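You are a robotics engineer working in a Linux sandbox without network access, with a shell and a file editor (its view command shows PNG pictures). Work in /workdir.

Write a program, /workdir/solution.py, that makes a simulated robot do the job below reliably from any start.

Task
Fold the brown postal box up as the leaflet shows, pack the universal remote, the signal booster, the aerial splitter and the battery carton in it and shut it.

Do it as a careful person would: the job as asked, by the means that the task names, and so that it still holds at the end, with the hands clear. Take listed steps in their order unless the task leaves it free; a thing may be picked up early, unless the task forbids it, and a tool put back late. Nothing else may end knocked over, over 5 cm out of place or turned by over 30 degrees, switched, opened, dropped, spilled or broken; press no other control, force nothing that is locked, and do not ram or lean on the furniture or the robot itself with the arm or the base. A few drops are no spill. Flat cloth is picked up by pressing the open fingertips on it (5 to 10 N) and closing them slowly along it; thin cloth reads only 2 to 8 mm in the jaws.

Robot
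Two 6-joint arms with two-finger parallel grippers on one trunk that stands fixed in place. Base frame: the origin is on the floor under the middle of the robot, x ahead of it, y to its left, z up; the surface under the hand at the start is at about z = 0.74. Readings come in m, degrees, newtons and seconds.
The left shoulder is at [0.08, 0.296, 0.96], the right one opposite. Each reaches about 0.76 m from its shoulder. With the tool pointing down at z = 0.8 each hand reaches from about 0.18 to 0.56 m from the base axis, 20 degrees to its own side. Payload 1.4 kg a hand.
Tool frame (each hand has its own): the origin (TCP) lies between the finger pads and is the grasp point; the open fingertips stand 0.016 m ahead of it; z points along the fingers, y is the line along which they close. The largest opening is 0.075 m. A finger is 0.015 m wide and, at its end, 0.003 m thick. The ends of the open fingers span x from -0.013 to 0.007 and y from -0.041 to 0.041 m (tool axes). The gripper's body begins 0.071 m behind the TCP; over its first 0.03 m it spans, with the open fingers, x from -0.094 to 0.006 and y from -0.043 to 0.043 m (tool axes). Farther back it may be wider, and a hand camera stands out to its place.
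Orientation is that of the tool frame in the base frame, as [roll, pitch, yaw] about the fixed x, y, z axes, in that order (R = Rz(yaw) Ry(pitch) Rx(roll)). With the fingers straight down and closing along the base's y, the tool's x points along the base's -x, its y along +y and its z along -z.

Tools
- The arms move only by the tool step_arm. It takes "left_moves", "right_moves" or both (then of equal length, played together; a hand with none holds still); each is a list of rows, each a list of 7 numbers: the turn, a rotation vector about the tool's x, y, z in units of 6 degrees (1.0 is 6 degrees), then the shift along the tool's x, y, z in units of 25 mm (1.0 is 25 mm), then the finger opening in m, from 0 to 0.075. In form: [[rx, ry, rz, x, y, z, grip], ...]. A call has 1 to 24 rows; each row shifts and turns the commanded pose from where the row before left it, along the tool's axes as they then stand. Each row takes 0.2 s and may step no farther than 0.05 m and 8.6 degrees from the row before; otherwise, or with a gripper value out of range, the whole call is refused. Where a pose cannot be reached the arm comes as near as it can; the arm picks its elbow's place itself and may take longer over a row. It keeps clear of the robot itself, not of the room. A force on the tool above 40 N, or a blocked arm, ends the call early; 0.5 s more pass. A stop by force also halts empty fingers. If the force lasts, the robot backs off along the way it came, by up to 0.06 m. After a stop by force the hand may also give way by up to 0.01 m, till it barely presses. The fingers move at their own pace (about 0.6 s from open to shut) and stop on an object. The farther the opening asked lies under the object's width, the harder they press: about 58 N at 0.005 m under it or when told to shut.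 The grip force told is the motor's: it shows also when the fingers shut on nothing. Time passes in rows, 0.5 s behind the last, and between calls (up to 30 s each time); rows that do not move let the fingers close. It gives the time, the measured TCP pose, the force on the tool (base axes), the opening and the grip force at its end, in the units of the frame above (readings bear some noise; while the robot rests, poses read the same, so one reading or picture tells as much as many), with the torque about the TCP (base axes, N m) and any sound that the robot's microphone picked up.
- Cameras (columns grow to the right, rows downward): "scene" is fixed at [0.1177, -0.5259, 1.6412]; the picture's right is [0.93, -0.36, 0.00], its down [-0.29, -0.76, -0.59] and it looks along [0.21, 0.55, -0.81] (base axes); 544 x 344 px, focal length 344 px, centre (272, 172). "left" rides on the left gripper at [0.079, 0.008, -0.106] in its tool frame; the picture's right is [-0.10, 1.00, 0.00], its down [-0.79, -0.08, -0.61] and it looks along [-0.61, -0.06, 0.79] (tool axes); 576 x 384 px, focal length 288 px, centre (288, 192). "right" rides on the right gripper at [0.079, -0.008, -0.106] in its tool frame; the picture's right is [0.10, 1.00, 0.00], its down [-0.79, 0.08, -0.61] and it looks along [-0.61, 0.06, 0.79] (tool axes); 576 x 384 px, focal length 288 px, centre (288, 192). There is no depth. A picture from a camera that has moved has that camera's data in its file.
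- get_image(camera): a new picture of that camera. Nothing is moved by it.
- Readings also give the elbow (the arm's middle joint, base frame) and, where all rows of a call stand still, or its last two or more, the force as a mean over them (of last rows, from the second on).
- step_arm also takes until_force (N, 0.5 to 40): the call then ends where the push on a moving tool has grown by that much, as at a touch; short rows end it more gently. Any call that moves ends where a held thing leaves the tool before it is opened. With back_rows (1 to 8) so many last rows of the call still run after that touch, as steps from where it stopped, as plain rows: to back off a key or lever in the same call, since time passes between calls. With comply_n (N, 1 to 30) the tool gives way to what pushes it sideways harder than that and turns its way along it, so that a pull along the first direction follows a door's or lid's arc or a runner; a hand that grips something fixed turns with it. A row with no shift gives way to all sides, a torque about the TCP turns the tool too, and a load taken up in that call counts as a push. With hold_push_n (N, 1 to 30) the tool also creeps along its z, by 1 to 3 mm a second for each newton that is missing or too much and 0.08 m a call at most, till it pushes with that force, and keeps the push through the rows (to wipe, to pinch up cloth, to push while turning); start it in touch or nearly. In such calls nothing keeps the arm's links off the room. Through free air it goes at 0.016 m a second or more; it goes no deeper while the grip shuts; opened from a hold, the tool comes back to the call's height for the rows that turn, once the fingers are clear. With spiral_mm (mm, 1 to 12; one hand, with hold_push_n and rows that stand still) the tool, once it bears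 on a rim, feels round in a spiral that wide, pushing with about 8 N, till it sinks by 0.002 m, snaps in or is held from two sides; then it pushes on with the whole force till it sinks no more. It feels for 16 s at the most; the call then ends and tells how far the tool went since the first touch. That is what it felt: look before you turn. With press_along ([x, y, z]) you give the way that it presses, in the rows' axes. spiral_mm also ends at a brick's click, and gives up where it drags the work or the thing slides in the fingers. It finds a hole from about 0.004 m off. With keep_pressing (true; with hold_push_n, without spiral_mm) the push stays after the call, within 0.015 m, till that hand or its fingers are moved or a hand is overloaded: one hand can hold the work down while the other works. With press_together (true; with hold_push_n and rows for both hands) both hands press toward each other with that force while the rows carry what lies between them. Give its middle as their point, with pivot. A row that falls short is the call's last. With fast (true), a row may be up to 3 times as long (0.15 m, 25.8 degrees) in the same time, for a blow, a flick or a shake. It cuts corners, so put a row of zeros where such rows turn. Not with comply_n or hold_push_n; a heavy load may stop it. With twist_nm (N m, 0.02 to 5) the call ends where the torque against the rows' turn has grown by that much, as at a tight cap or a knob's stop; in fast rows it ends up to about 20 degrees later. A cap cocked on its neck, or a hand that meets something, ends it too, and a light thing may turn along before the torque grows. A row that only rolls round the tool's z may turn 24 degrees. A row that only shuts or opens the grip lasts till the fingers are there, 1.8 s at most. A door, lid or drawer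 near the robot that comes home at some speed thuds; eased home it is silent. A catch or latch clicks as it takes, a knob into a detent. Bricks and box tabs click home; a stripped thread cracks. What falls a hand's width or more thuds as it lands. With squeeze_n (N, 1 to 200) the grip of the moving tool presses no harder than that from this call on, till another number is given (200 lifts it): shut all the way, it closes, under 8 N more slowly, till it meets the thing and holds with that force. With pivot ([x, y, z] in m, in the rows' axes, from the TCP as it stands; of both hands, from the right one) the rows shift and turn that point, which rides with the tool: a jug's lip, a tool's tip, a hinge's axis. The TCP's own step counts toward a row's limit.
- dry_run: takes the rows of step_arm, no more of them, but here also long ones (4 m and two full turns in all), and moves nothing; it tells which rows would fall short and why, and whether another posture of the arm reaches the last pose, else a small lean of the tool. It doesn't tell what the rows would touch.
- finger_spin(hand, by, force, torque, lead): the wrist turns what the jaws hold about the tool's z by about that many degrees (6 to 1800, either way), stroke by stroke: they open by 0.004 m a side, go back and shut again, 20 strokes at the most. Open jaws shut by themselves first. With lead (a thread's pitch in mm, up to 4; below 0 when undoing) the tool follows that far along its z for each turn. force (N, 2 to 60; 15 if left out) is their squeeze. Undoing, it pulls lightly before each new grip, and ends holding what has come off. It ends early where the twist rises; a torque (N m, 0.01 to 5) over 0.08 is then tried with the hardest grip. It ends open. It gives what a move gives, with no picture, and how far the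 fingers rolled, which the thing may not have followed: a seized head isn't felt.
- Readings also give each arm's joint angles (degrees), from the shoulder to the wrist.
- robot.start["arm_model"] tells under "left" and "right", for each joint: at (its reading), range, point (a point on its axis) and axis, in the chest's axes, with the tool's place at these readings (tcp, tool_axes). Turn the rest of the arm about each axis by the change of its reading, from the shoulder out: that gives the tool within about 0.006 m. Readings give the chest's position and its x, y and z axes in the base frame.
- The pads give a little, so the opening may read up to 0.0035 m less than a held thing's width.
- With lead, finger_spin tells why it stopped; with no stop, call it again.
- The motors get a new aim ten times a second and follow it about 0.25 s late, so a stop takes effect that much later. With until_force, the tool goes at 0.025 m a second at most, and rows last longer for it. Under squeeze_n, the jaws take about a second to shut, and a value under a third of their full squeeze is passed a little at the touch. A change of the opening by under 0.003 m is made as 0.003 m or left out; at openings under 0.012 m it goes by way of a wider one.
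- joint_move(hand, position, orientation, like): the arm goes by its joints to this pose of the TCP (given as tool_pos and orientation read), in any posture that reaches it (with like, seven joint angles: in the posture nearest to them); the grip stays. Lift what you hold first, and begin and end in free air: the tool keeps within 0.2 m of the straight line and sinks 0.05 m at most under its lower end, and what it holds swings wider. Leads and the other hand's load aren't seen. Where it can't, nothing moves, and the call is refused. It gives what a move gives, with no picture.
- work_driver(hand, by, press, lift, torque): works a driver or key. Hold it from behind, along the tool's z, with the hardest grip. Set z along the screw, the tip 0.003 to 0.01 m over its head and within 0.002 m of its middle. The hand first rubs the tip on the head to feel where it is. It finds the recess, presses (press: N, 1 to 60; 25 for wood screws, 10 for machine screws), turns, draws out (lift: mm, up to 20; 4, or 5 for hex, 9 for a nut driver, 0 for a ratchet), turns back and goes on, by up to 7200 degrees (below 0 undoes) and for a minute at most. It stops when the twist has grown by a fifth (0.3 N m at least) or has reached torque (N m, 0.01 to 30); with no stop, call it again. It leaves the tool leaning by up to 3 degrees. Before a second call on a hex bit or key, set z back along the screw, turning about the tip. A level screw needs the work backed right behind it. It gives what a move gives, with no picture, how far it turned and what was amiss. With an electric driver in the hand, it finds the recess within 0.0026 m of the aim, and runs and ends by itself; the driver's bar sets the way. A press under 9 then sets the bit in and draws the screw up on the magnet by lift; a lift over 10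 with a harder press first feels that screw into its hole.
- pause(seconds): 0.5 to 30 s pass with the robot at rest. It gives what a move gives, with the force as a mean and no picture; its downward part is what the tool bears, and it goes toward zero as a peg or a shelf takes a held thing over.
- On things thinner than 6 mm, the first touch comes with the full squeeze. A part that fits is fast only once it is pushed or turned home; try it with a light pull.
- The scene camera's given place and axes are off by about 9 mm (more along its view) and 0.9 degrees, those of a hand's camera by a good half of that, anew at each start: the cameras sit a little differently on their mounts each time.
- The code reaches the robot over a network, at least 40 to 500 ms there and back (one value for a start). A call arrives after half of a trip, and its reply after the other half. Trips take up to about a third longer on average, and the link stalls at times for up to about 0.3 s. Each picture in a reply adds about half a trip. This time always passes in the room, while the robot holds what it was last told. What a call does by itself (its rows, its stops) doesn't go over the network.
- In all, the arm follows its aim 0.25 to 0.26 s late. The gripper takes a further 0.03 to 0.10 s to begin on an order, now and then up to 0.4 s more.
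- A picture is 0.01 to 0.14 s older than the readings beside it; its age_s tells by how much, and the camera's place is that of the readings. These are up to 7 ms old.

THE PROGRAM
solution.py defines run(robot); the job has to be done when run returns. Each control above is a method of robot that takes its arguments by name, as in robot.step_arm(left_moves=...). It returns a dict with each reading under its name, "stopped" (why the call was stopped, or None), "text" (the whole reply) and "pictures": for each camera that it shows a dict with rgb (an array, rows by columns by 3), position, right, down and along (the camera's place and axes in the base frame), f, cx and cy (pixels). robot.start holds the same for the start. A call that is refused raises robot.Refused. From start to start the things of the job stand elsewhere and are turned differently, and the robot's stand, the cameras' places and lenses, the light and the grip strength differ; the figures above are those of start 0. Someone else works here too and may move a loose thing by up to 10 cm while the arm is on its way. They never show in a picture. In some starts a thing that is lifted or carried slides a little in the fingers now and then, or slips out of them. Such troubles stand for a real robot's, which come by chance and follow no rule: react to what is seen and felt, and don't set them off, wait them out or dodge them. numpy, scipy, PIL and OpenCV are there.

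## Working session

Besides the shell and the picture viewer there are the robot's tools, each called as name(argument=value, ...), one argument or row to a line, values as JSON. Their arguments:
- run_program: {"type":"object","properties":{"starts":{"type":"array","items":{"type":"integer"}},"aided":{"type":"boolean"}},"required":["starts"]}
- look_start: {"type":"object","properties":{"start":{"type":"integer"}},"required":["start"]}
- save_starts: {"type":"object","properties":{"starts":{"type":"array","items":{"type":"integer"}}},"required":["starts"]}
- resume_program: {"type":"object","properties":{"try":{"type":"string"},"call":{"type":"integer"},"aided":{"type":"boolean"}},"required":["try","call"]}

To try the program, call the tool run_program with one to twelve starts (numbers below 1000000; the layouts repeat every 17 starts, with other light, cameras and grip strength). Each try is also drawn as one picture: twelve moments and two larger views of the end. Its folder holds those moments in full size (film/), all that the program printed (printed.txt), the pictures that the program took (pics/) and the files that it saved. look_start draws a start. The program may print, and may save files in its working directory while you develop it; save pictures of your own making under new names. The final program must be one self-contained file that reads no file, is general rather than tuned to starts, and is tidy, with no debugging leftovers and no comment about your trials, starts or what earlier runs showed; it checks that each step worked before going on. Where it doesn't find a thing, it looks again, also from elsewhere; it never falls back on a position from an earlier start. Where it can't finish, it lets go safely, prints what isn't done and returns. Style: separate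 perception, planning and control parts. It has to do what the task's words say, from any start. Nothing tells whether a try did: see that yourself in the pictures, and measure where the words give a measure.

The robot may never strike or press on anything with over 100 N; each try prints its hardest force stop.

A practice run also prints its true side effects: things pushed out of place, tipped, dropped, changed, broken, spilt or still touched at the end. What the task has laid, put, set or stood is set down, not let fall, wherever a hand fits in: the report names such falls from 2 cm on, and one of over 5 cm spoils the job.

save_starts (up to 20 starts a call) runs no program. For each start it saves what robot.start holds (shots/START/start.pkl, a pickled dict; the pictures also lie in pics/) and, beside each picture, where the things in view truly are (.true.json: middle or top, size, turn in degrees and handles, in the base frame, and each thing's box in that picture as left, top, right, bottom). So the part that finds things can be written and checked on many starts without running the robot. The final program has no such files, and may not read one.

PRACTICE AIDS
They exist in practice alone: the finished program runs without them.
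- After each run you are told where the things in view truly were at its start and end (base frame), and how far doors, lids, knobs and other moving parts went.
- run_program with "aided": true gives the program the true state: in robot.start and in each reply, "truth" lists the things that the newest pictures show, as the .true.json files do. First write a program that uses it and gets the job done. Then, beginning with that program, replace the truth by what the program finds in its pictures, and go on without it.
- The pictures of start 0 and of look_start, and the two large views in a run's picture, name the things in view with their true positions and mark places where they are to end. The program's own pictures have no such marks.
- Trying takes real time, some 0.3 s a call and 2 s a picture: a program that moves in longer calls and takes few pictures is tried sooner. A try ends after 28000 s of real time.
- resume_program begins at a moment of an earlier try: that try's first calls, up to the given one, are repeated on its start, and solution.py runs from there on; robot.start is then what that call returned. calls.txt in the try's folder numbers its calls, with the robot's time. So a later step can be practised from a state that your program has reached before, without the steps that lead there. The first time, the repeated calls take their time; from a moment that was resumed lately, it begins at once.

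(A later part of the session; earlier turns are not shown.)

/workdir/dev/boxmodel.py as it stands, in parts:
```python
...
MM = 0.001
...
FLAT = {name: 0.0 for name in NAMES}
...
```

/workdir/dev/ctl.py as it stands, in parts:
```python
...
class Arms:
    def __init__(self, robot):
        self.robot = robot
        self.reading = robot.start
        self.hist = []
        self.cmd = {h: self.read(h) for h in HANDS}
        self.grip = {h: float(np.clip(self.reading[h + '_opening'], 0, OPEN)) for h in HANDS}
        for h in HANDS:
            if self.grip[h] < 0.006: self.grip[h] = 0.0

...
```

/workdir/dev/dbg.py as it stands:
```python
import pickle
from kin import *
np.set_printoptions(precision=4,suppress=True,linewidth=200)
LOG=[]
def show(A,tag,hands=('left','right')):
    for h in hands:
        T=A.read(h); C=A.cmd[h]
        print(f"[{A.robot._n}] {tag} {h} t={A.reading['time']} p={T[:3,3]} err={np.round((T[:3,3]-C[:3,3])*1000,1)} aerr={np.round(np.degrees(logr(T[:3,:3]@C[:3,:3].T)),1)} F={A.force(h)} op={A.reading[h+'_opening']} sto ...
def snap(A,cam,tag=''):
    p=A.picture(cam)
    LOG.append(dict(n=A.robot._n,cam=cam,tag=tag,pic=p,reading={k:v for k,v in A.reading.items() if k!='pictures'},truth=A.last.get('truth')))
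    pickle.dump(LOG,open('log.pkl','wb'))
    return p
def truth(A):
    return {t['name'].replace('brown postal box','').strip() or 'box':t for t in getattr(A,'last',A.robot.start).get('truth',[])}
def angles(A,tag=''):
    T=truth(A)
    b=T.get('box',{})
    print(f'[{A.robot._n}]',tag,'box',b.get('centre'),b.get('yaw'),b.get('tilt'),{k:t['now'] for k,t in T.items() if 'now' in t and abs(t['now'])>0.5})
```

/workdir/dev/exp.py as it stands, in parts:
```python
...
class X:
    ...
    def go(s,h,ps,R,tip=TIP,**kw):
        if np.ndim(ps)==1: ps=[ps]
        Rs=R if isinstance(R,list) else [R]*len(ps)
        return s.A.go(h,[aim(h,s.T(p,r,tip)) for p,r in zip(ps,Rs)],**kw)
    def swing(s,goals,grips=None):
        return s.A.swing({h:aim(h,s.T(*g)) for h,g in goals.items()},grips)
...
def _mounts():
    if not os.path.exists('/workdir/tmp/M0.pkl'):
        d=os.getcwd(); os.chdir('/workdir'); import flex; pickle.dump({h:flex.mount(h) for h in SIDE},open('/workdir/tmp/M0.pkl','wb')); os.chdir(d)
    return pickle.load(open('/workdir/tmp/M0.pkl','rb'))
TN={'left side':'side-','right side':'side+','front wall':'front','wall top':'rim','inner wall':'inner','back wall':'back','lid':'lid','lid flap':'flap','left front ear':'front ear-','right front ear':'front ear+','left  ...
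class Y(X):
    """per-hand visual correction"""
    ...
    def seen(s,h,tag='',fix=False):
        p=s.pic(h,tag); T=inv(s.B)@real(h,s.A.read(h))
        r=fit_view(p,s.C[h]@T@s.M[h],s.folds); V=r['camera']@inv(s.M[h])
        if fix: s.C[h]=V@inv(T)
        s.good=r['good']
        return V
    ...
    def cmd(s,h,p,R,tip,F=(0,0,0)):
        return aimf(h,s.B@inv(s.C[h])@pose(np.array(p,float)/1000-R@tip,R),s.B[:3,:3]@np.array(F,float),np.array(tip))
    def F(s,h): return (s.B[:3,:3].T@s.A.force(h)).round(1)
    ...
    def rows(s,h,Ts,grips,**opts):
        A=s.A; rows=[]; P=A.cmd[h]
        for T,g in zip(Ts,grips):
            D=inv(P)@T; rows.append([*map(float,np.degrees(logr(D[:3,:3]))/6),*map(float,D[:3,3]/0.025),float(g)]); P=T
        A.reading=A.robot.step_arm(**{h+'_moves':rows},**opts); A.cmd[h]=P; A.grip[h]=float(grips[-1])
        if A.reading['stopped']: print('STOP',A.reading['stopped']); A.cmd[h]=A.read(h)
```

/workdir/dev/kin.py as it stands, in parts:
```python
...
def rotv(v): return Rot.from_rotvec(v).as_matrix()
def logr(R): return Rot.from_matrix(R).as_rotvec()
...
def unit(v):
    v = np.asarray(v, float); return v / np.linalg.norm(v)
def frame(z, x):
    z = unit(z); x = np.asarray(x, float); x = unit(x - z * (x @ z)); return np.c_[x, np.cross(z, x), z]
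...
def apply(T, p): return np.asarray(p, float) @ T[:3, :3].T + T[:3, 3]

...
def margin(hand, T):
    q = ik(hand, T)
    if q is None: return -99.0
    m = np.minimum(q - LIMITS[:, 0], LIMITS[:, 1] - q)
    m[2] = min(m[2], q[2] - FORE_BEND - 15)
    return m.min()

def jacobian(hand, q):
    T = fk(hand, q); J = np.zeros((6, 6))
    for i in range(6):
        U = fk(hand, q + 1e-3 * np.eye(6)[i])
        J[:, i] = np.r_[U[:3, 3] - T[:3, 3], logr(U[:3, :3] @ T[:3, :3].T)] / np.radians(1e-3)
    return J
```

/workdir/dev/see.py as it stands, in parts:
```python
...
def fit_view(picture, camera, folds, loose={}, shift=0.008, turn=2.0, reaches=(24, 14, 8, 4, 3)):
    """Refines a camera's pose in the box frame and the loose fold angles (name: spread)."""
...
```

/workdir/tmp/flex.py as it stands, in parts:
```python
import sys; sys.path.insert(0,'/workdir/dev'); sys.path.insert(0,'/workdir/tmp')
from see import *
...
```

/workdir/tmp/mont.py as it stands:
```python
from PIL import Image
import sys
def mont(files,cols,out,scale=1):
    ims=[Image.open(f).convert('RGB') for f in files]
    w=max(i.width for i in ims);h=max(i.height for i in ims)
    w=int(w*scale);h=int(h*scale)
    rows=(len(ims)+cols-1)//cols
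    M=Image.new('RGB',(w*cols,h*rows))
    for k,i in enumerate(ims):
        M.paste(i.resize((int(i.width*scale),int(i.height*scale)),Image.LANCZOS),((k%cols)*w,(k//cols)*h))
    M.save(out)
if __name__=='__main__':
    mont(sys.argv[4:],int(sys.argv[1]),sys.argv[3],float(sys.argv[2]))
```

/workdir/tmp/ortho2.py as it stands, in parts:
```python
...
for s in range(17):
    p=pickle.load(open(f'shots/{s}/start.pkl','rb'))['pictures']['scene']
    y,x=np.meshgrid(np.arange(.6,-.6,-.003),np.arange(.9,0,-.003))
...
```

```bash
cd /workdir; cat > solution.py <<'EOF'
import sys; sys.path.insert(0,'/workdir/dev')
from exp import *
def pinch(x,h,name,e,n,tx,r,N=17,P=27):
    A=x.A; n=np.array(n,float); e=np.array([*e,0.]); ax=np.cross(EZ,n)
    R0=frame(-EZ,tx); s=np.sign(R0[:,1]@n)
    R=lambda phi: rot(ax,phi)@R0
    tin=lambda w: np.array([0,s*(w/2+1.5)/1000,0.016]); tout=lambda w: np.array([0,-s*w/2000,0.016])
    W=lambda: A.reading[h+'_opening']*1000
    def rep(tag,fix=False):
        V=x.seen(h,tag,fix); w=W()
        o,i=apply(V,tout(w))*1000,apply(V,tin(w))*1000
        if not fix: print(f'[{A.robot._n}]',tag,'out(%.1f z%.1f) in(%.1f z%.1f) w%.1f g%.0f'%((o-e)@n,o[2],(i-e)@n,i[2],w,A.reading[h+'_grasp_force']),'phi %.1f'%np.degrees(np.arcsin(-V[:3,2]@n)),x.F(h),x.folds[name])
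        return (i-e)@n
    at=lambda d,phi,w,P,z=3: x.cmd(h,e+n*d+[0,0,z],R(phi),tin(w),(0,0,-P))
    d=73
    A.swing({h:at(d,-2.5,75,0,70)},{h:0.075})
    A.go(h,at(d,-2.5,75,0,14),rest=3); rep('hover',True)
    A.go(h,at(d,-2.5,75,0,10),rest=3); rep('hover',True)
    A.go(h,at(d,-3,75,0),step=0.003)
    A.go(h,at(d,-4.5,75,P),step=0.004,rest=2); rep('down')
    x.rows(h,[at(d-2,-4.5,70,P)]*4,[0.066]*4,squeeze_n=N); rep('squeezed')
    w=W(); d=w+1.5
    seq=[(-3,w-5),(-1.5,w-7),(0,w-9),(3,0),(7,0),(12,0),(17,0),(21,0),(21,0)]
    x.rows(h,[at(d,p,w-p*p/170,P) for p,g in seq],[g/1000 for p,g in seq]); d=rep('rolled')
    for top in (26,14):
        w=W()
        x.rows(h,[at(d,p,min(75,w+k*8),P*0.8) for k,p in enumerate((20,18,14,9,4,0,0))],[0.075]*7); d=rep('unrolled')
        th=np.radians(x.folds[name]); w=d-1.5-r*(1-np.cos(th))
        x.rows(h,[at(d,0,w,P)]*5,[max(0,w-10)/1000]*5)
        ps=np.linspace(0,top,6)[1:]
        x.rows(h,[at(d,p,w-p*0.55,P) for p in ps],[max(0,w-8-p*0.7)/1000 for p in ps]); d=rep('rolled')
    w=W()
    x.rows(h,[at(d+(r+4-d)*k/8,14*(1-k/8),w*(1-k/8)+3*k/8,8) for k in range(1,9)]+[at(r+4,0,3,8)]*2,[max(0,w*(1-k/8)-4)/1000 for k in range(1,9)]+[0,0],squeeze_n=30); rep('pinched')
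    for phi,wait in ((0,0),(0,15),(10,0),(18,0),(26,0)):
        A.go(h,at(r+4,phi,3,8),0.0,rest=3,turn=5)
        if wait: A.robot.pause(seconds=wait)
        rep('over%d'%phi)
        A.go(h,at(r+24,0,50,0,10),0.05,rest=3); rep('free')
        A.go(h,at(r+4,0,3,8),0.0,rest=3,step=0.008)
    A.go(h,at(r+24,0,50,0,10),0.05,rest=3);A.robot.pause(seconds=25); rep('later')
def run(robot):
    x=Y(robot)
    pinch(x,'left','side-',(-150.8,0),(1,0,0),(0,-1,0),49.3)
EOF
```

```text
(no output)
```

run_program(
  starts=[0],
  aided=true,
)

```text
start 0: the program ran to its end; ended at 103 s after 53 calls; force stops 0; side effects: none; picture: runs/013_start0/film.png
truly, at the start (base frame, m): brown postal box middle [0.321, 0.082, 0.741], turned -177.0 degrees; universal remote middle [0.435, 0.46, 0.749], turned -163.0 degrees; brown postal box inside top [0.321, 0.081, 0.743], turned -177.0 degrees; signal booster middle [0.614, -0.173, 0.751], turned -76.0 degrees; aerial splitter middle [0.363, -0.322, 0.748], turned 140.0 degrees; battery carton middle [0.243, 0.437, 0.748], turned -157.0 degrees; brown postal box inner wall middle [0.312, 0.244, 0.741], turned to -0.0 degrees (shut 90.0, open 0.0); brown postal box wall top middle [0.314, 0.216, 0.741], turned to -0.0 degrees (shut 90.0, open 0.0); brown postal box lid flap middle [0.337, -0.221, 0.741], turned to 0.0 degrees (shut 90.0, open 0.0); brown postal box front wall middle [0.315, 0.188, 0.741], turned to -0.0 degrees (shut 90.0, open 0.0); brown postal box left front ear middle [0.441, 0.196, 0.741], turned to -0.0 degrees (shut 90.0, open 0.0); brown postal box right front ear middle [0.189, 0.183, 0.741], turned to -0.0 degrees (shut 90.0, open 0.0); brown postal box left side middle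 [0.447, 0.089, 0.741], turned to 0.0 degrees (shut 90.0, open 0.0); brown postal box right side middle [0.195, 0.075, 0.741], turned to 0.0 degrees (shut 90.0, open 0.0); brown postal box right lid wing middle [0.217, -0.134, 0.741], turned to 0.0 degrees (shut 90.0, open 0.0); brown postal box lid middle [0.332, -0.125, 0.741], turned to 0.0 degrees (shut 90.0, open 0.0)
truly, at the end (base frame, m): brown postal box middle [0.282, 0.073, 0.742], turned -178.0 degrees; universal remote middle [0.435, 0.46, 0.749], turned -163.0 degrees; brown postal box inside top [0.282, 0.071, 0.743], turned -178.0 degrees; signal booster middle [0.614, -0.173, 0.751], turned -76.0 degrees; aerial splitter middle [0.363, -0.322, 0.748], turned 140.0 degrees; battery carton middle [0.243, 0.437, 0.748], turned -157.0 degrees; brown postal box left side middle [0.408, 0.078, 0.746], turned to 9.7 degrees (shut 90.0, open 0.0); brown postal box left front ear middle [0.403, 0.185, 0.746], turned to 0.1 degrees (shut 90.0, open 0.0); brown postal box left back ear middle [0.412, -0.028, 0.746], turned to 0.2 degrees (shut 90.0, open 0.0); brown postal box front wall middle [0.278, 0.179, 0.742], turned to 0.3 degrees (shut 90.0, open 0.0); brown postal box back wall middle [0.286, -0.033, 0.742], turned to 0.0 degrees (shut 90.0, open 0.0); brown postal box wall top middle [0.277, 0.207, 0.742], turned to -0.0 degrees (shut 90.0, open 0.0); brown postal box inner wall middle [0.276, 0.234, 0.742], turned to -0.0 degrees (shut 90.0, open 0.0); brown postal box left lid wing middle [0.406, -0.133, 0.742], turned to 1.0 degrees (shut 90.0, open 0.0); leaflet middle [0.673, 0.108, 0.873], turned -81.0 degrees; brown postal box lid middle [0.29, -0.134, 0.742], turned to -0.0 degrees (shut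 90.0, open 0.0)
truly, parts that move: brown postal box inner wall turns from 90 (shut) to 0 (open) degrees: -0 at the start, -0 to -0 on the way, -0 at the end; brown postal box wall top turns from 90 (shut) to 0 (open) degrees: -0 at the start, -0 to -0 on the way, -0 at the end; brown postal box lid flap turns from 90 (shut) to 0 (open) degrees: 0 at the start, 0 to 0 on the way, 0 at the end; brown postal box front wall turns from 90 (shut) to 0 (open) degrees: -0 at the start, -0 to 0.6 on the way, 0.3 at the end; brown postal box left front ear turns from 90 (shut) to 0 (open) degrees: -0 at the start, -0 to 0.1 on the way, 0.1 at the end; brown postal box right front ear turns from 90 (shut) to 0 (open) degrees: -0 at the start, -0 to -0 on the way, -0 at the end; brown postal box left side turns from 90 (shut) to 0 (open) degrees: 0 at the start, 0 to 40.3 on the way, 9.7 at the end; brown postal box right side turns from 90 (shut) to 0 (open) degrees: 0 at the start, 0 to 0 on the way, 0 at the end
[9] down out(-3.5 z-0.2) in(71.8 z4.7) w74.0 g0 phi -3.7 [ 8.   0.4 30.2] 0.0
[11] squeezed out(-3.6 z-0.4) in(65.4 z3.3) w67.6 g0 phi -3.1 [ 6.9  0.9 29.4] 0.0
[13] rolled out(5.8 z24.3) in(59.5 z2.8) w56.4 g9 phi 21.9 [-1.4 -0.  23. ] 30.5
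[15] unrolled out(-21.0 z3.6) in(54.9 z2.3) w74.4 g0 phi 1.0 [ 2.3 -0.  22.2] 10.0
[18] rolled out(6.8 z25.2) in(52.3 z2.1) w49.6 g9 phi 27.0 [-2.1  0.5 26.4] 40.1
[20] unrolled out(-26.5 z2.8) in(49.4 z1.5) w74.4 g0 phi 1.0 [ 1.7 -0.4 23.2] 15.2
[23] rolled out(2.0 z11.7) in(48.4 z0.0) w46.4 g13 phi 14.1 [-2.   1.7 28.3] 29.9
[25] pinched out(3.8 z13.2) in(35.5 z9.4) w30.4 g29 phi 6.8 [-3.4 -0.4 16.2] 28.7
[27] over0 out(3.8 z13.1) in(35.5 z9.3) w30.4 g28 phi 6.7 [-5.4  1.4 17.4] 28.7
[29] free out(0.4 z12.3) in(52.3 z11.2) w50.4 g0 phi 1.1 [ 2.2 -1.7 -0.3] 12.3
[33] over0 out(23.9 z3.2) in(50.6 z2.1) w25.2 g26 phi 2.5 [-1.2 -0.4 13.8] 8.9
[35] free out(8.3 z5.7) in(60.1 z3.6) w50.4 g0 phi 2.3 [ 0.6 -0.7 -0.4] 10.1
[38] over10 out(52.2 z2.9) in(53.7 z2.7) w0.0 g44 phi 9.5 [-1.2  2.1 10.3] 2.8
[40] free out(6.6 z10.4) in(58.4 z8.1) w50.4 g0 phi 2.6 [ 3.4 -2.4  1.2] 10.2
[43] over18 out(53.1 z2.9) in(54.5 z2.5) w0.0 g8 phi 17.1 [-0.4  2.  11.5] 2.6
[45] free out(8.0 z11.3) in(59.8 z9.7) w50.4 g0 phi 1.8 [ 3.4 -2.4  1.6] 9.7
[48] over26 out(50.7 z3.1) in(52.0 z2.5) w0.0 g0 phi 25.8 [-0.6  1.9  9.5] 2.2
[50] free out(6.0 z10.0) in(57.0 z8.0) w49.6 g0 phi 2.2 [ 3.2 -2.5  1.2] 9.1
[54] later out(11.3 z6.1) in(62.3 z5.9) w49.6 g0 phi 0.2 [ 2.3 -1.2 -0. ] 9.7
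```

```bash
cd /workdir
cat > dev/rig.py <<'EOF'
from see import *
import pickle
HANDS = ('left', 'right')
OPEN = 0.075
SERVO = np.array([300, 300, 300, 15, 15, 6.0])      # joint stiffness, N m per radian
TIP = np.array([0, 0, 0.016])


def blend(A, B, t):
    return pose(A[:3, 3] + t * (B[:3, 3] - A[:3, 3]), A[:3, :3] @ rotv(t * logr(A[:3, :3].T @ B[:3, :3])))


def gap(A, B):
    return np.linalg.norm(A[:3, 3] - B[:3, 3]), np.degrees(np.linalg.norm(logr(A[:3, :3].T @ B[:3, :3])))


class Trouble(Exception):
    pass


class Aim:
    """A wanted tool pose in the base frame, with the opening and the force that a point of the tool is to exert."""

    def __init__(self, T, grip=None, force=(0, 0, 0), point=TIP):
        self.T, self.grip, self.force, self.point = T, grip, np.array(force, float), np.array(point, float)


class Arm:
    def __init__(self, name, reading):
        self.name = name
        self.offsets = np.zeros(6)
        self.mount = None
        self.lift, self.twist = 0.0, np.eye(3)
        self.update(reading)
        self.cmd = self.read
        self.grip = self.opening if self.opening > 0.006 else 0.0
        self.grip = min(self.grip, OPEN)

    def update(self, reading):
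        get = lambda key: reading[f'{self.name}_{key}']
        self.read = pose(get('tool_pos'), rpy(get('orientation')))
        self.joints = ik(self.name, self.read)
        if self.joints is None:
            self.joints = np.delete(get('joint angles'), 2)
        self.opening, self.squeeze = get('opening'), get('grasp_force')
        self.force = np.array(reading.get(f'{self.name}_mean force', get('wrist_force')))

    def modelled(self):
        return fk(self.name, self.joints + self.offsets)

    def pose(self):
        T = self.modelled()
        return pose(T[:3, 3] + self.lift * EZ, self.twist @ T[:3, :3])

    def command(self, aim):
        T = pose(aim.T[:3, 3] - self.lift * EZ, self.twist.T @ aim.T[:3, :3])
        q = ik(self.name, T)
        if q is None:
            raise Trouble(f'the {self.name} arm cannot reach {T[:3, 3].round(3)}')
        if margin(self.name, T) < 0: print('LIMIT', self.name, q.round())
        torque = jacobian(self.name, q).T @ np.r_[aim.force, np.cross(T[:3, :3] @ aim.point, aim.force)]
        return fk(self.name, q - self.offsets + np.degrees(torque / SERVO))


class Rig:
    def __init__(self, robot):
        self.robot = robot
        self.reading = robot.start
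        self.arms = {name: Arm(name, robot.start) for name in HANDS}

    def note(self, reading):
        self.reading = reading
        for arm in self.arms.values():
            arm.update(reading)

    def send(self, tracks, **options):
        """Plays {arm: [(commanded pose, opening), ...]}, one row each; returns why it was stopped, if it was."""
        count = max(len(track) for track in tracks.values())
        tracks = {arm: track + track[-1:] * (count - len(track)) for arm, track in tracks.items()}
        for start in range(0, count, 24):
            rows = {}
            for arm, track in tracks.items():
                rows[arm.name + '_moves'] = []
                for T, grip in track[start:start + 24]:
                    D = inv(arm.cmd) @ T
                    arm.cmd, arm.grip = T, float(np.clip(grip, 0, OPEN))
                    rows[arm.name + '_moves'].append([*map(float, np.degrees(logr(D[:3, :3])) / 6), *map(float, D[:3, 3] / 0.025), arm.grip])
            self.note(self.robot.step_arm(**rows, **options))
            if self.reading['stopped']:
                print('STOP', self.robot._n, self.reading['stopped'])
                for arm in tracks:
                    arm.cmd = arm.read
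                return self.reading['stopped']
        return None

    def track(self, arm, aims, step, turn, by_joints):
        rows, last, grip = [], arm.cmd, arm.grip
        for aim in aims if isinstance(aims, list) else [aims]:
            T, grip = arm.command(aim), grip if aim.grip is None else aim.grip
            a, b = ik(arm.name, last), ik(arm.name, T)
            for count in range(1, 200):
                ts = np.arange(count + 1) / count
                way = [fk(arm.name, a + t * (b - a)) if by_joints else blend(last, T, t) for t in ts]
                if all(d <= step and angle <= turn for d, angle in map(gap, way, way[1:])):
                    break
            rows += [(P, grip) for P in way[1:]]
            last = T
        return rows

    def move(self, plans, step=0.03, turn=8.0, rest=0, by_joints=False, **options):
        tracks = {arm: self.track(arm, aims, step, turn, by_joints) for arm, aims in plans.items()}
        return self.send({arm: rows + rows[-1:] * rest for arm, rows in tracks.items()}, **options)

    def picture(self, camera):
        self.shot = self.robot.get_image(camera=camera)
        return self.shot['pictures'][camera]
EOF
cat > dev/bench.py <<'EOF'
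"""practice bench: start-0 calibration, truth for folds"""
from rig import *
np.set_printoptions(precision=1,suppress=True,linewidth=200)
DQ={'left':np.array([.09,1.49,-1.35,.25,.31,-3.2]),'right':np.array([.13,.92,-1.23,1.06,.39,-3.98])}
TN={'left side':'side-','right side':'side+','front wall':'front','wall top':'rim','inner wall':'inner','back wall':'back','lid':'lid','lid flap':'flap','left front ear':'front ear-','right front ear':'front ear+','left back ear':'back ear-','right back ear':'back ear+','left lid wing':'wing-','right lid wing':'wing+'}
LOG=[]
class Bench(Rig):
    def __init__(s,robot,state=None):
        Rig.__init__(s,robot)
        M=pickle.load(open('/workdir/tmp/M0.pkl','rb'))
        for h,a in s.arms.items(): a.offsets=DQ[h]; a.mount=M[h]
        s.box=pose([0.321,0.082,0.74],rot(EZ,-177)); s.folds=dict(FLAT); s.far=-1
        s.F,s.L=s.arms['left'],s.arms['right']; s.tbox=None; s.things={}
        if state:
            d=pickle.load(open('/workdir/tmp/state_%s.pkl'%state,'rb')); s.box,s.folds=d['box'],d['folds']
            for h,a in s.arms.items(): a.cmd,a.grip,a.lift,a.twist=d[h]
    def save(s,tag):
        print('SAVED',tag,'at call',s.robot._n)
        pickle.dump(dict(box=s.box,folds=s.folds,**{h:(a.cmd,a.grip,a.lift,a.twist) for h,a in s.arms.items()}),open('/workdir/tmp/state_%s.pkl'%tag,'wb'))
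    def note(s,r):
        Rig.note(s,r)
        snd=[l for l in r['text'].split('\n') if 'sound' in l.lower() or 'heard' in l.lower()]
        if snd: print('  [%d]'%s.robot._n,snd)
    def picture(s,cam):
        p=Rig.picture(s,cam); s.seen=[]
        for t in s.shot.get('truth',[]):
            n=t['name'].replace('brown postal box','').strip(); s.things[n]=t
            if n=='': s.tbox=t
            if n in TN: s.folds[TN[n]]=t['now']; s.seen.append(TN[n])
        LOG.append(dict(n=s.robot._n,cam=cam,pic=p,reading={k:v for k,v in s.reading.items() if k!='pictures'},truth=s.shot.get('truth'),box=s.box,folds=dict(s.folds)))
        pickle.dump(LOG,open('log.pkl','wb'))
        return p
    def look(s,arm,loose={},fix=True):
        p=s.picture(arm.name)
        if s.tbox and '' in [t['name'].replace('brown postal box','').strip() for t in s.shot['truth']]:
            tb=pose([*s.tbox['centre'][:2],0.74],rot(EZ,s.tbox['yaw']))
            if gap(tb,s.box)[0]>0.008 or gap(tb,s.box)[1]>2.5: s.box=tb
        r=fit_view(p,inv(s.box)@arm.pose()@arm.mount,s.folds,shift=0.004,turn=1.0,reaches=(16,8,4,3)); V=r['camera']@inv(arm.mount); s.good=r['good']
        if fix and r['good']>25:
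            T=arm.modelled(); D=T[:3,:3]@V[:3,:3].T; Rz=rot(EZ,np.degrees(np.arctan2(D[1,0]-D[0,1],D[0,0]+D[1,1])))
            s.box=pose([*(T[:3,3]-Rz@V[:3,3])[:2],0.74],Rz); W=s.box@V
            arm.lift=W[2,3]-T[2,3]; arm.twist=W[:3,:3]@T[:3,:3].T
        return V
    def aim(s,p,R,point=TIP,grip=None,force=(0,0,0)):
        return Aim(s.box@pose(np.array(p,float)*MM-R@point,R),grip,s.box[:3,:3]@np.array(force,float),point)
    def where(s,arm,point=TIP): return apply(inv(s.box)@arm.pose(),point)/MM
    def tell(s,tag,arm,point=TIP,names=None,fix=False):
        V=s.look(arm,fix=fix)
        f={k:v for k,v in s.folds.items() if (k in names if names else abs(v)>0.5)}
        print(f'[{s.robot._n}]',tag,apply(V,point)/MM,'w%.0f'%(arm.opening/MM),'g%d'%s.good,' '.join('%s=%.1f%s'%(k,v,'' if k in s.seen else '?') for k,v in f.items()),s.tbox and (s.tbox['centre'][:2],s.tbox['yaw'],s.tbox['tilt']))
EOF
cat > dev/ops.py <<'EOF'
from rig import *

def vec(x=0.0, y=0.0, z=0.0): return np.array([x, y, z], float)

def tool(x, toward=None, tilt=0.0):
    """Fingers down with the tool's x along x, then tilted so that they point that much toward a level direction."""
    R = frame(-EZ, x)
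    return R if toward is None else rot(np.cross(-EZ, unit(toward)), tilt) @ R

def pad(R, facing, opening=OPEN):
    """The end of the finger whose pad faces that way, in the tool frame."""
    return vec(0, -np.sign(R[:, 1] @ facing) * opening / 2, 0.016)

def rise(w, arms, height=110):
    plans = {}
    for arm in arms:
        T = arm.pose(); T[2, 3] = max(T[2, 3], w.box[2, 3] + height * MM)
        plans[arm] = Aim(T)
    w.move(plans)

def park(w, arm):
    s = SIDE[arm.name]
    return Aim(pose([0.30, 0.33 * s, 0.93], tool(-EX)))

def hold(w, arm, p, R, push=20, force=(0, 0, 0)):
    w.move({arm: w.aim(p + vec(z=75), R, grip=0)}, step=0.045, by_joints=True)
    w.move({arm: [w.aim(p + vec(z=12), R)]})
    w.move({arm: [w.aim(p + vec(z=3), R), w.aim(p + vec(z=3), R, force=vec(z=-push) + force)]}, step=0.006)

def unhold(w, arm, p, R, height=80):
    w.move({arm: [w.aim(p + vec(z=3), R), w.aim(p + vec(z=12), R)]}, step=0.01)
    w.move({arm: w.aim(p + vec(z=height), R)})

def pick_up_edge(w, arm, name, edge, inward, along, squeeze=15, push=29, top=24):
    R = lambda roll: tool(along, -inward, roll)
    inner = lambda opening: pad(R(0), -inward, opening + 0.003)
    def at(roll, opening, grip, push, z=3, d=74):
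        return w.aim(edge + inward * d + vec(z=z), R(roll), inner(opening * MM), grip * MM, vec(z=-push))
    w.move({arm: at(-3, 75, 75, 0, 75)}, step=0.045, by_joints=True)
    for z in (16, 10):
        w.move({arm: at(-3, 75, 75, 0, z)}, rest=2)
        w.look(arm)
    w.move({arm: [at(-3, 75, 75, 0), at(-4, 75, 75, push)]}, step=0.004)
    rows = [(-3.4, 73, 72), (-2.8, 71, 69), (-2.2, 70, 66), (-1.6, 70, 63), (-1, 70, 60), (0, 70, 57), (2, 70, 0), (5, 69, 0)]
    rows += [(roll, 69 - roll ** 2 / 150, 0) for roll in np.linspace(5, top, 5)[1:]]
    w.move({arm: [at(roll, opening, grip, push, d=72) for roll, opening, grip in rows]}, squeeze_n=squeeze)
    w.tell('rolled', arm, inner(arm.opening), [name])
    w.move({arm: [at(top, 70, 75, push / 2, d=70), at(top, 75, 75, 0, d=70), at(top - 5, 75, 75, 0, 12, 68), at(0, 75, 75, 0, 30, 66)]}, rest=1)
    w.tell('let go', arm, inner(OPEN), [name], True)

def raise_panel(w, arm, name, hinge, inward, depth, R, angle):
    point = pad(R, inward)
    start = w.folds[name]
    def at(a, overlap, back=0.0, push=0.0):
        c, s = np.cos(np.radians(a)), np.sin(np.radians(a))
        z = max(1.5 + depth * s - overlap, 2.0)
        out = depth * c + 1.5 * s if a < 90 else (z - 1.5) * c / s + 1.5 / s
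        return w.aim(hinge - inward * (out + back) + vec(z=z), R, point, OPEN, inward * push)
    if start < 60:
        w.move({arm: at(start, 0, 8)}, rest=2); w.look(arm)
        overlap = min(12, depth * np.sin(np.radians(start)) - 1)
        path = [at(start, overlap, 6), at(start, overlap, 0, 4)] + [at(a, np.interp(a, [start, 60], [overlap, 12]), 0, 4 if a < 50 else 3) for a in np.arange(start + 6, 88, 8)]
    else:
        path = [at(start, 12, 10)]
    w.move({arm: path + [at(90, 12, 0, 3), at(angle, 12, 0, 3.3)]}, step=0.008, rest=2)
    w.tell('pushed', arm, point, [name])
    w.move({arm: at(80, 10, 12)}, step=0.01, rest=2)
    w.tell('free', arm, point, [name], True)
EOF
cat > solution.py <<'EOF'
import sys; sys.path.insert(0,'/workdir/dev')
from bench import *
from ops import *
def run(robot):
    w=Bench(robot); F,L=w.F,w.L
    s=w.far; inward=vec(-s)
    pick_up_edge(w,F,'side-',vec(s*150.8,-20),inward,-EY)
    RH=tool(vec(-w.far),-EY,32); p=vec(-s*15,55)
    R=tool(-EY,inward*8+EY*15,17)
    w.move({F:w.aim(vec(s*160,-30,25),R,pad(R,inward))})
    hold(w,L,p,RH)
    raise_panel(w,F,'side-',vec(s*101.5,-30),inward,49.3,R,95)
    for a in (103,110):
        raise_panel(w,F,'side-',vec(s*101.5,-30),inward,49.3,R,a)
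    robot.pause(seconds=20); w.tell('later',F)
    w.save('a')
EOF
```

```text
(no output)
```

run_program(
  starts=[0],
  aided=true,
)

```text
start 0: the program ran to its end; ended at 68 s after 34 calls; force stops 0; side effects: wj box is still touched; wj box left side is still touched; picture: runs/014_start0/film.png
truly, at the start (base frame, m): brown postal box middle [0.321, 0.082, 0.741], turned -177.0 degrees; universal remote middle [0.435, 0.46, 0.749], turned -163.0 degrees; brown postal box inside top [0.321, 0.081, 0.743], turned -177.0 degrees; signal booster middle [0.614, -0.173, 0.751], turned -76.0 degrees; aerial splitter middle [0.363, -0.322, 0.748], turned 140.0 degrees; battery carton middle [0.243, 0.437, 0.748], turned -157.0 degrees; brown postal box inner wall middle [0.312, 0.244, 0.741], turned to -0.0 degrees (shut 90.0, open 0.0); brown postal box wall top middle [0.314, 0.216, 0.741], turned to -0.0 degrees (shut 90.0, open 0.0); brown postal box lid flap middle [0.337, -0.221, 0.741], turned to 0.0 degrees (shut 90.0, open 0.0); brown postal box front wall middle [0.315, 0.188, 0.741], turned to -0.0 degrees (shut 90.0, open 0.0); brown postal box left front ear middle [0.441, 0.196, 0.741], turned to -0.0 degrees (shut 90.0, open 0.0); brown postal box right front ear middle [0.189, 0.183, 0.741], turned to -0.0 degrees (shut 90.0, open 0.0); brown postal box left side middle [0.447, 0.089, 0.741], turned to 0.0 degrees (shut 90.0, open 0.0); brown postal box right side middle [0.195, 0.075, 0.741], turned to 0.0 degrees (shut 90.0, open 0.0); brown postal box right lid wing middle [0.217, -0.134, 0.741], turned to 0.0 degrees (shut 90.0, open 0.0); brown postal box lid middle [0.332, -0.125, 0.741], turned to 0.0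 degrees (shut 90.0, open 0.0)
truly, at the end (base frame, m): brown postal box middle [0.32, 0.083, 0.741], turned -177.0 degrees; universal remote middle [0.435, 0.46, 0.749], turned -163.0 degrees; brown postal box inside top [0.321, 0.081, 0.743], turned -177.0 degrees; signal booster middle [0.614, -0.173, 0.751], turned -76.0 degrees; aerial splitter middle [0.363, -0.322, 0.748], turned 140.0 degrees; battery carton middle [0.243, 0.437, 0.748], turned -157.0 degrees; brown postal box back wall middle [0.327, -0.023, 0.741], turned to 0.0 degrees (shut 90.0, open 0.0); brown postal box left side middle [0.434, 0.089, 0.763], turned to 60.0 degrees (shut 90.0, open 0.0); brown postal box left front ear middle [0.428, 0.197, 0.763], turned to 0.1 degrees (shut 90.0, open 0.0); brown postal box right back ear middle [0.201, -0.03, 0.742], turned to 0.0 degrees (shut 90.0, open 0.0); brown postal box front wall middle [0.314, 0.189, 0.742], turned to 0.0 degrees (shut 90.0, open 0.0); brown postal box right side middle [0.195, 0.076, 0.742], turned to 0.0 degrees (shut 90.0, open 0.0); brown postal box left back ear middle [0.44, -0.016, 0.763], turned to 0.1 degrees (shut 90.0, open 0.0); brown postal box lid middle [0.332, -0.124, 0.742], turned to -0.0 degrees (shut 90.0, open 0.0); brown postal box wall top middle [0.313, 0.217, 0.742], turned to -0.0 degrees (shut 90.0, open 0.0); brown postal box inner wall middle [0.311, 0.244, 0.742], turned to -0.0 degrees (shut 90.0, open 0.0)
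truly, parts that move: brown postal box inner wall turns from 90 (shut) to 0 (open) degrees: -0 at the start, -0 to -0 on the way, -0 at the end; brown postal box wall top turns from 90 (shut) to 0 (open) degrees: -0 at the start, -0 to -0 on the way, -0 at the end; brown postal box lid flap turns from 90 (shut) to 0 (open) degrees: 0 at the start, 0 to 0 on the way, 0 at the end; brown postal box front wall turns from 90 (shut) to 0 (open) degrees: -0 at the start, -0 to -0 on the way, 0 at the end; brown postal box left front ear turns from 90 (shut) to 0 (open) degrees: -0 at the start, -0 to 0.1 on the way, 0.1 at the end; brown postal box right front ear turns from 90 (shut) to 0 (open) degrees: -0 at the start, -0 to -0 on the way, -0 at the end; brown postal box left side turns from 90 (shut) to 0 (open) degrees: 0 at the start, 0 to 97.9 on the way, 60 at the end; brown postal box right side turns from 90 (shut) to 0 (open) degrees: 0 at the start, 0 to 0 on the way, 0 at the end
[9] rolled [-82.4 -20.5   1.4] w64 g41 side-=38.7 ([0.322, 0.083], -177.0, 0)
[11] let go [-86.7 -19.5  31.6] w75 g114 side-=15.3 ([0.321, 0.082], -177.0, 0)
[19] pushed [-106.7  -33.    35.3] w75 g71 side-=84.8 ([0.321, 0.082], -177.0, 0)
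[21] free [-130.   -29.2   40.6] w75 g93 side-=56.8 ([0.321, 0.083], -177.0, 0)
[25] pushed [-77.3 -38.   34.1] w75 g38 side-=41.3 ([0.321, 0.083], -177.0, 0)
[27] free [-121.4  -28.9   40.4] w75 g91 side-=41.3 ([0.321, 0.083], -177.0, 0)
[31] pushed [-98.7 -35.1  33.6] w75 g104 side-=97.9 ([0.321, 0.083], -177.0, 0)
[33] free [-127.2  -30.5   40. ] w75 g92 side-=60.7 ([0.321, 0.083], -177.0, 0)
[35] later [-90.5 -31.4  44.2] w75 g90 side-=60.0 ([0.32, 0.083], -177.0, 0)
SAVED a at call 35
```

```bash
cd /workdir; cat > solution.py <<'EOF'
import sys; sys.path.insert(0,'/workdir/dev')
from bench import *
from ops import *
def run(robot):
    w=Bench(robot,'a'); F,L=w.F,w.L
    s=w.far; inward=vec(-s); hinge=vec(s*101.5,-40,1.5)
    R=tool(-EY,inward*8+EY*15,17); point=pad(R,inward)
    def on(a,push,rho=38,off=1.5):
        c,sn=np.cos(np.radians(a)),np.sin(np.radians(a)); d=-inward*c+EZ*sn; n=inward*sn+EZ*c
        return w.aim(hinge+rho*d-n*off,R,point,OPEN,n*push)
    def out(): return w.aim(hinge-inward*55+vec(z=22),R,point,OPEN)
    w.move({F:out()},step=0.01,rest=2); w.tell('free',F,point,['side-'])
    for a,wait in ((98,0),(98,28),(120,0),(140,0),(160,0),(175,0)):
        way=[on(b,2+b/35) for b in np.arange(70,a,12)]
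        w.move({F:way+[on(a,2+a/35)]},step=0.012,rest=2)
        if wait: robot.pause(seconds=wait)
        w.tell('push%d'%a,F,point,['side-'])
        w.move({F:[on(b,0,off=3) for b in np.arange(a,80,-15)]+[out()]},step=0.012,rest=2); w.tell('   free',F,point,['side-'])
    robot.pause(seconds=28); w.tell('later',F,point,['side-'])
EOF
```

```text
(no output)
```

resume_program(
  try="014_start0",
  call=35,
  aided=true,
)

```text
refused: call: 1 to 34 in that try
```

resume_program(
  try="014_start0",
  call=34,
  aided=true,
)

```text
start 0: the program ran to its end; ended at 168 s after 29 calls; force stops 0; side effects: wj box is still touched; picture: runs/015_start0/film.png
truly, at the start (base frame, m): brown postal box middle [0.321, 0.082, 0.741], turned -177.0 degrees; universal remote middle [0.435, 0.46, 0.749], turned -163.0 degrees; brown postal box inside top [0.321, 0.081, 0.743], turned -177.0 degrees; signal booster middle [0.614, -0.173, 0.751], turned -76.0 degrees; aerial splitter middle [0.363, -0.322, 0.748], turned 140.0 degrees; battery carton middle [0.243, 0.437, 0.748], turned -157.0 degrees; brown postal box inner wall middle [0.312, 0.244, 0.741], turned to -0.0 degrees (shut 90.0, open 0.0); brown postal box wall top middle [0.314, 0.216, 0.741], turned to -0.0 degrees (shut 90.0, open 0.0); brown postal box lid flap middle [0.337, -0.221, 0.741], turned to 0.0 degrees (shut 90.0, open 0.0); brown postal box front wall middle [0.315, 0.188, 0.741], turned to -0.0 degrees (shut 90.0, open 0.0); brown postal box left front ear middle [0.441, 0.196, 0.741], turned to -0.0 degrees (shut 90.0, open 0.0); brown postal box right front ear middle [0.189, 0.183, 0.741], turned to -0.0 degrees (shut 90.0, open 0.0); brown postal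 box left side middle [0.447, 0.089, 0.741], turned to 0.0 degrees (shut 90.0, open 0.0); brown postal box right side middle [0.195, 0.075, 0.741], turned to 0.0 degrees (shut 90.0, open 0.0); brown postal box right lid wing middle [0.217, -0.134, 0.741], turned to 0.0 degrees (shut 90.0, open 0.0); brown postal box lid middle [0.332, -0.125, 0.741], turned to 0.0 degrees (shut 90.0, open 0.0)
truly, at the end (base frame, m): brown postal box middle [0.318, 0.083, 0.741], turned -176.0 degrees; universal remote middle [0.435, 0.46, 0.749], turned -163.0 degrees; brown postal box inside top [0.318, 0.082, 0.743], turned -176.0 degrees; signal booster middle [0.614, -0.173, 0.751], turned -76.0 degrees; aerial splitter middle [0.363, -0.322, 0.748], turned 140.0 degrees; battery carton middle [0.243, 0.437, 0.748], turned -157.0 degrees; brown postal box back wall middle [0.325, -0.023, 0.741], turned to 0.0 degrees (shut 90.0, open 0.0); brown postal box left side middle [0.42, 0.09, 0.766], turned to 88.3 degrees (shut 90.0, open 0.0); brown postal box left front ear middle [0.431, 0.193, 0.765], turned to -37.6 degrees (shut 90.0, open 0.0); brown postal box right back ear middle [0.2, -0.031, 0.742], turned to 0.0 degrees (shut 90.0, open 0.0); brown postal box right side middle [0.192, 0.075, 0.742], turned to 0.0 degrees (shut 90.0, open 0.0); brown postal box left back ear middle [0.444, -0.008, 0.765], turned to -37.6 degrees (shut 90.0, open 0.0); brown postal box lid middle [0.332, -0.123, 0.741], turned to -0.0 degrees (shut 90.0, open 0.0); brown postal box front wall middle [0.31, 0.189, 0.742], turned to 0.0 degrees (shut 90.0, open 0.0); brown postal box wall top middle [0.309, 0.217, 0.742], turned to -0.0 degrees (shut 90.0, open 0.0); brown postal box right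 lid wing middle [0.217, -0.135, 0.742], turned to 0.0 degrees (shut 90.0, open 0.0)
truly, parts that move: brown postal box inner wall turns from 90 (shut) to 0 (open) degrees: -0 at the start, -0 to -0 on the way, -0 at the end; brown postal box wall top turns from 90 (shut) to 0 (open) degrees: -0 at the start, -0 to -0 on the way, -0 at the end; brown postal box lid flap turns from 90 (shut) to 0 (open) degrees: 0 at the start, 0 to 0 on the way, 0 at the end; brown postal box front wall turns from 90 (shut) to 0 (open) degrees: -0 at the start, -0 to -0 on the way, 0 at the end; brown postal box left front ear turns from 90 (shut) to 0 (open) degrees: -0 at the start, -76.7 to 0.1 on the way, -37.6 at the end; brown postal box right front ear turns from 90 (shut) to 0 (open) degrees: -0 at the start, -0 to -0 on the way, -0 at the end; brown postal box left side turns from 90 (shut) to 0 (open) degrees: 0 at the start, 0 to 161 on the way, 88.3 at the end; brown postal box right side turns from 90 (shut) to 0 (open) degrees: 0 at the start, 0 to 0 on the way, 0 at the end
[3] free [-157.3  -41.4   24.5] w75 g83 side-=49.7 ([0.32, 0.083], -177.0, 0)
[5] push98 [-96.2 -45.   35.2] w75 g107 side-=102.9 ([0.32, 0.083], -177.0, 0)
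[7]    free [-156.7  -40.5   24.4] w75 g77 side-=54.6 ([0.32, 0.083], -177.0, 0)
[10] push98 [-94.4 -45.6  35.8] w75 g96 side-=105.8 ([0.318, 0.083], -176.0, 0)
[12]    free [-158.4  -38.8   23.3] w75 g71 side-=62.0 ([0.318, 0.083], -176.0, 0)
[14] push120 [-83.1 -44.5  33. ] w75 g52 side-=125.5 ([0.318, 0.083], -176.0, 0)
[16]    free [-158.6  -38.9   23.6] w75 g72 side-=68.4 ([0.318, 0.083], -176.0, 0)
[18] push140 [-75.6 -43.1  28.3] w75 g55 side-=138.4 ([0.318, 0.083], -176.0, 0)
[20]    free [-158.7  -38.3   24.1] w75 g84 side-=75.7 ([0.318, 0.083], -176.0, 0)
[22] push160 [-74.2 -42.5  23.5] w75 g55 side-=145.8 ([0.318, 0.083], -176.0, 0)
[24]    free [-159.7  -36.4   24.2] w75 g87 side-=81.8 ([0.318, 0.083], -176.0, 0)
[26] push175 [-65.3 -46.1  18.8] w74 g48 side-=161.0 ([0.318, 0.083], -176.0, 0)
[28]    free [-160.7  -36.4   25.8] w75 g100 side-=88.3 ([0.318, 0.083], -176.0, 0)
[30] later [-161.   -36.7   25. ] w75 g92 side-=88.3 ([0.318, 0.083], -176.0, 0)
```

```bash
cd /workdir
python3 - <<'EOF'
import pickle,numpy as np
for e in pickle.load(open('runs/015_start0/log.pkl','rb')):
    r=e['reading']; print(e['n'],r['left_wrist_force'],r['right_wrist_force'],{k:v for k,v in e['folds'].items() if abs(v)>1})
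EOF
ls runs/015_start0/pics | grep png | tr '\n' ' '; cd runs/015_start0/pics; python3 ../../../tmp/mont.py 2 1 ../../../tmp/a.png $(ls *left.png | tail -n 7 | sed -n '1p;3p;5p;6p')
```

```text
3 [-4.5, 1.8, 0.1] [0.0, -1.7, 19.6] {'side-': 49.7}
5 [7.4, -0.1, -1.8] [-1.1, -1.3, 20.9] {'side-': 102.9}
7 [-4.7, 1.7, 0.8] [0.1, -0.6, 20.2] {'side-': 54.6}
10 [6.4, 0.7, -2.2] [-0.2, -1.9, 20.4] {'side-': 105.8}
12 [-5.2, 1.4, 0.4] [-0.3, -1.3, 19.2] {'side-': 62.0}
14 [2.1, 1.6, -1.4] [-0.6, 0.3, 19.9] {'side-': 125.5}
16 [-5.1, 0.4, 0.4] [-0.4, -0.6, 20.3] {'side-': 68.4}
18 [5.1, 1.6, 7.2] [-0.4, -1.1, 20.1] {'side-': 138.4, 'front ear-': -7.5, 'back ear-': -7.5}
20 [-4.9, 1.6, 0.6] [-0.6, -0.3, 20.1] {'side-': 75.7}
22 [0.0, -0.3, 19.5] [0.1, -0.8, 19.8] {'side-': 145.8, 'front ear-': -24.2, 'back ear-': -24.2}
24 [-5.2, 0.8, 1.0] [-0.9, -1.6, 19.6] {'side-': 81.8, 'front ear-': -10.3, 'back ear-': -10.3}
26 [-2.0, 0.5, 27.3] [0.6, -1.9, 17.8] {'side-': 161.0, 'front ear-': -76.7, 'back ear-': -76.7}
28 [-5.1, 1.2, 1.5] [1.2, -0.2, 18.9] {'side-': 88.3, 'front ear-': -37.6, 'back ear-': -37.6}
30 [-5.1, 1.2, 1.5] [1.2, -0.2, 18.9] {'side-': 88.3, 'front ear-': -37.6, 'back ear-': -37.6}
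042_left.png 044_left.png 046_left.png 049_left.png 054_left.png 056_left.png 059_left.png 061_left.png 064_left.png 066_left.png 069_left.png 071_left.png 074_left.png 076_left.png 079_left.png 
```

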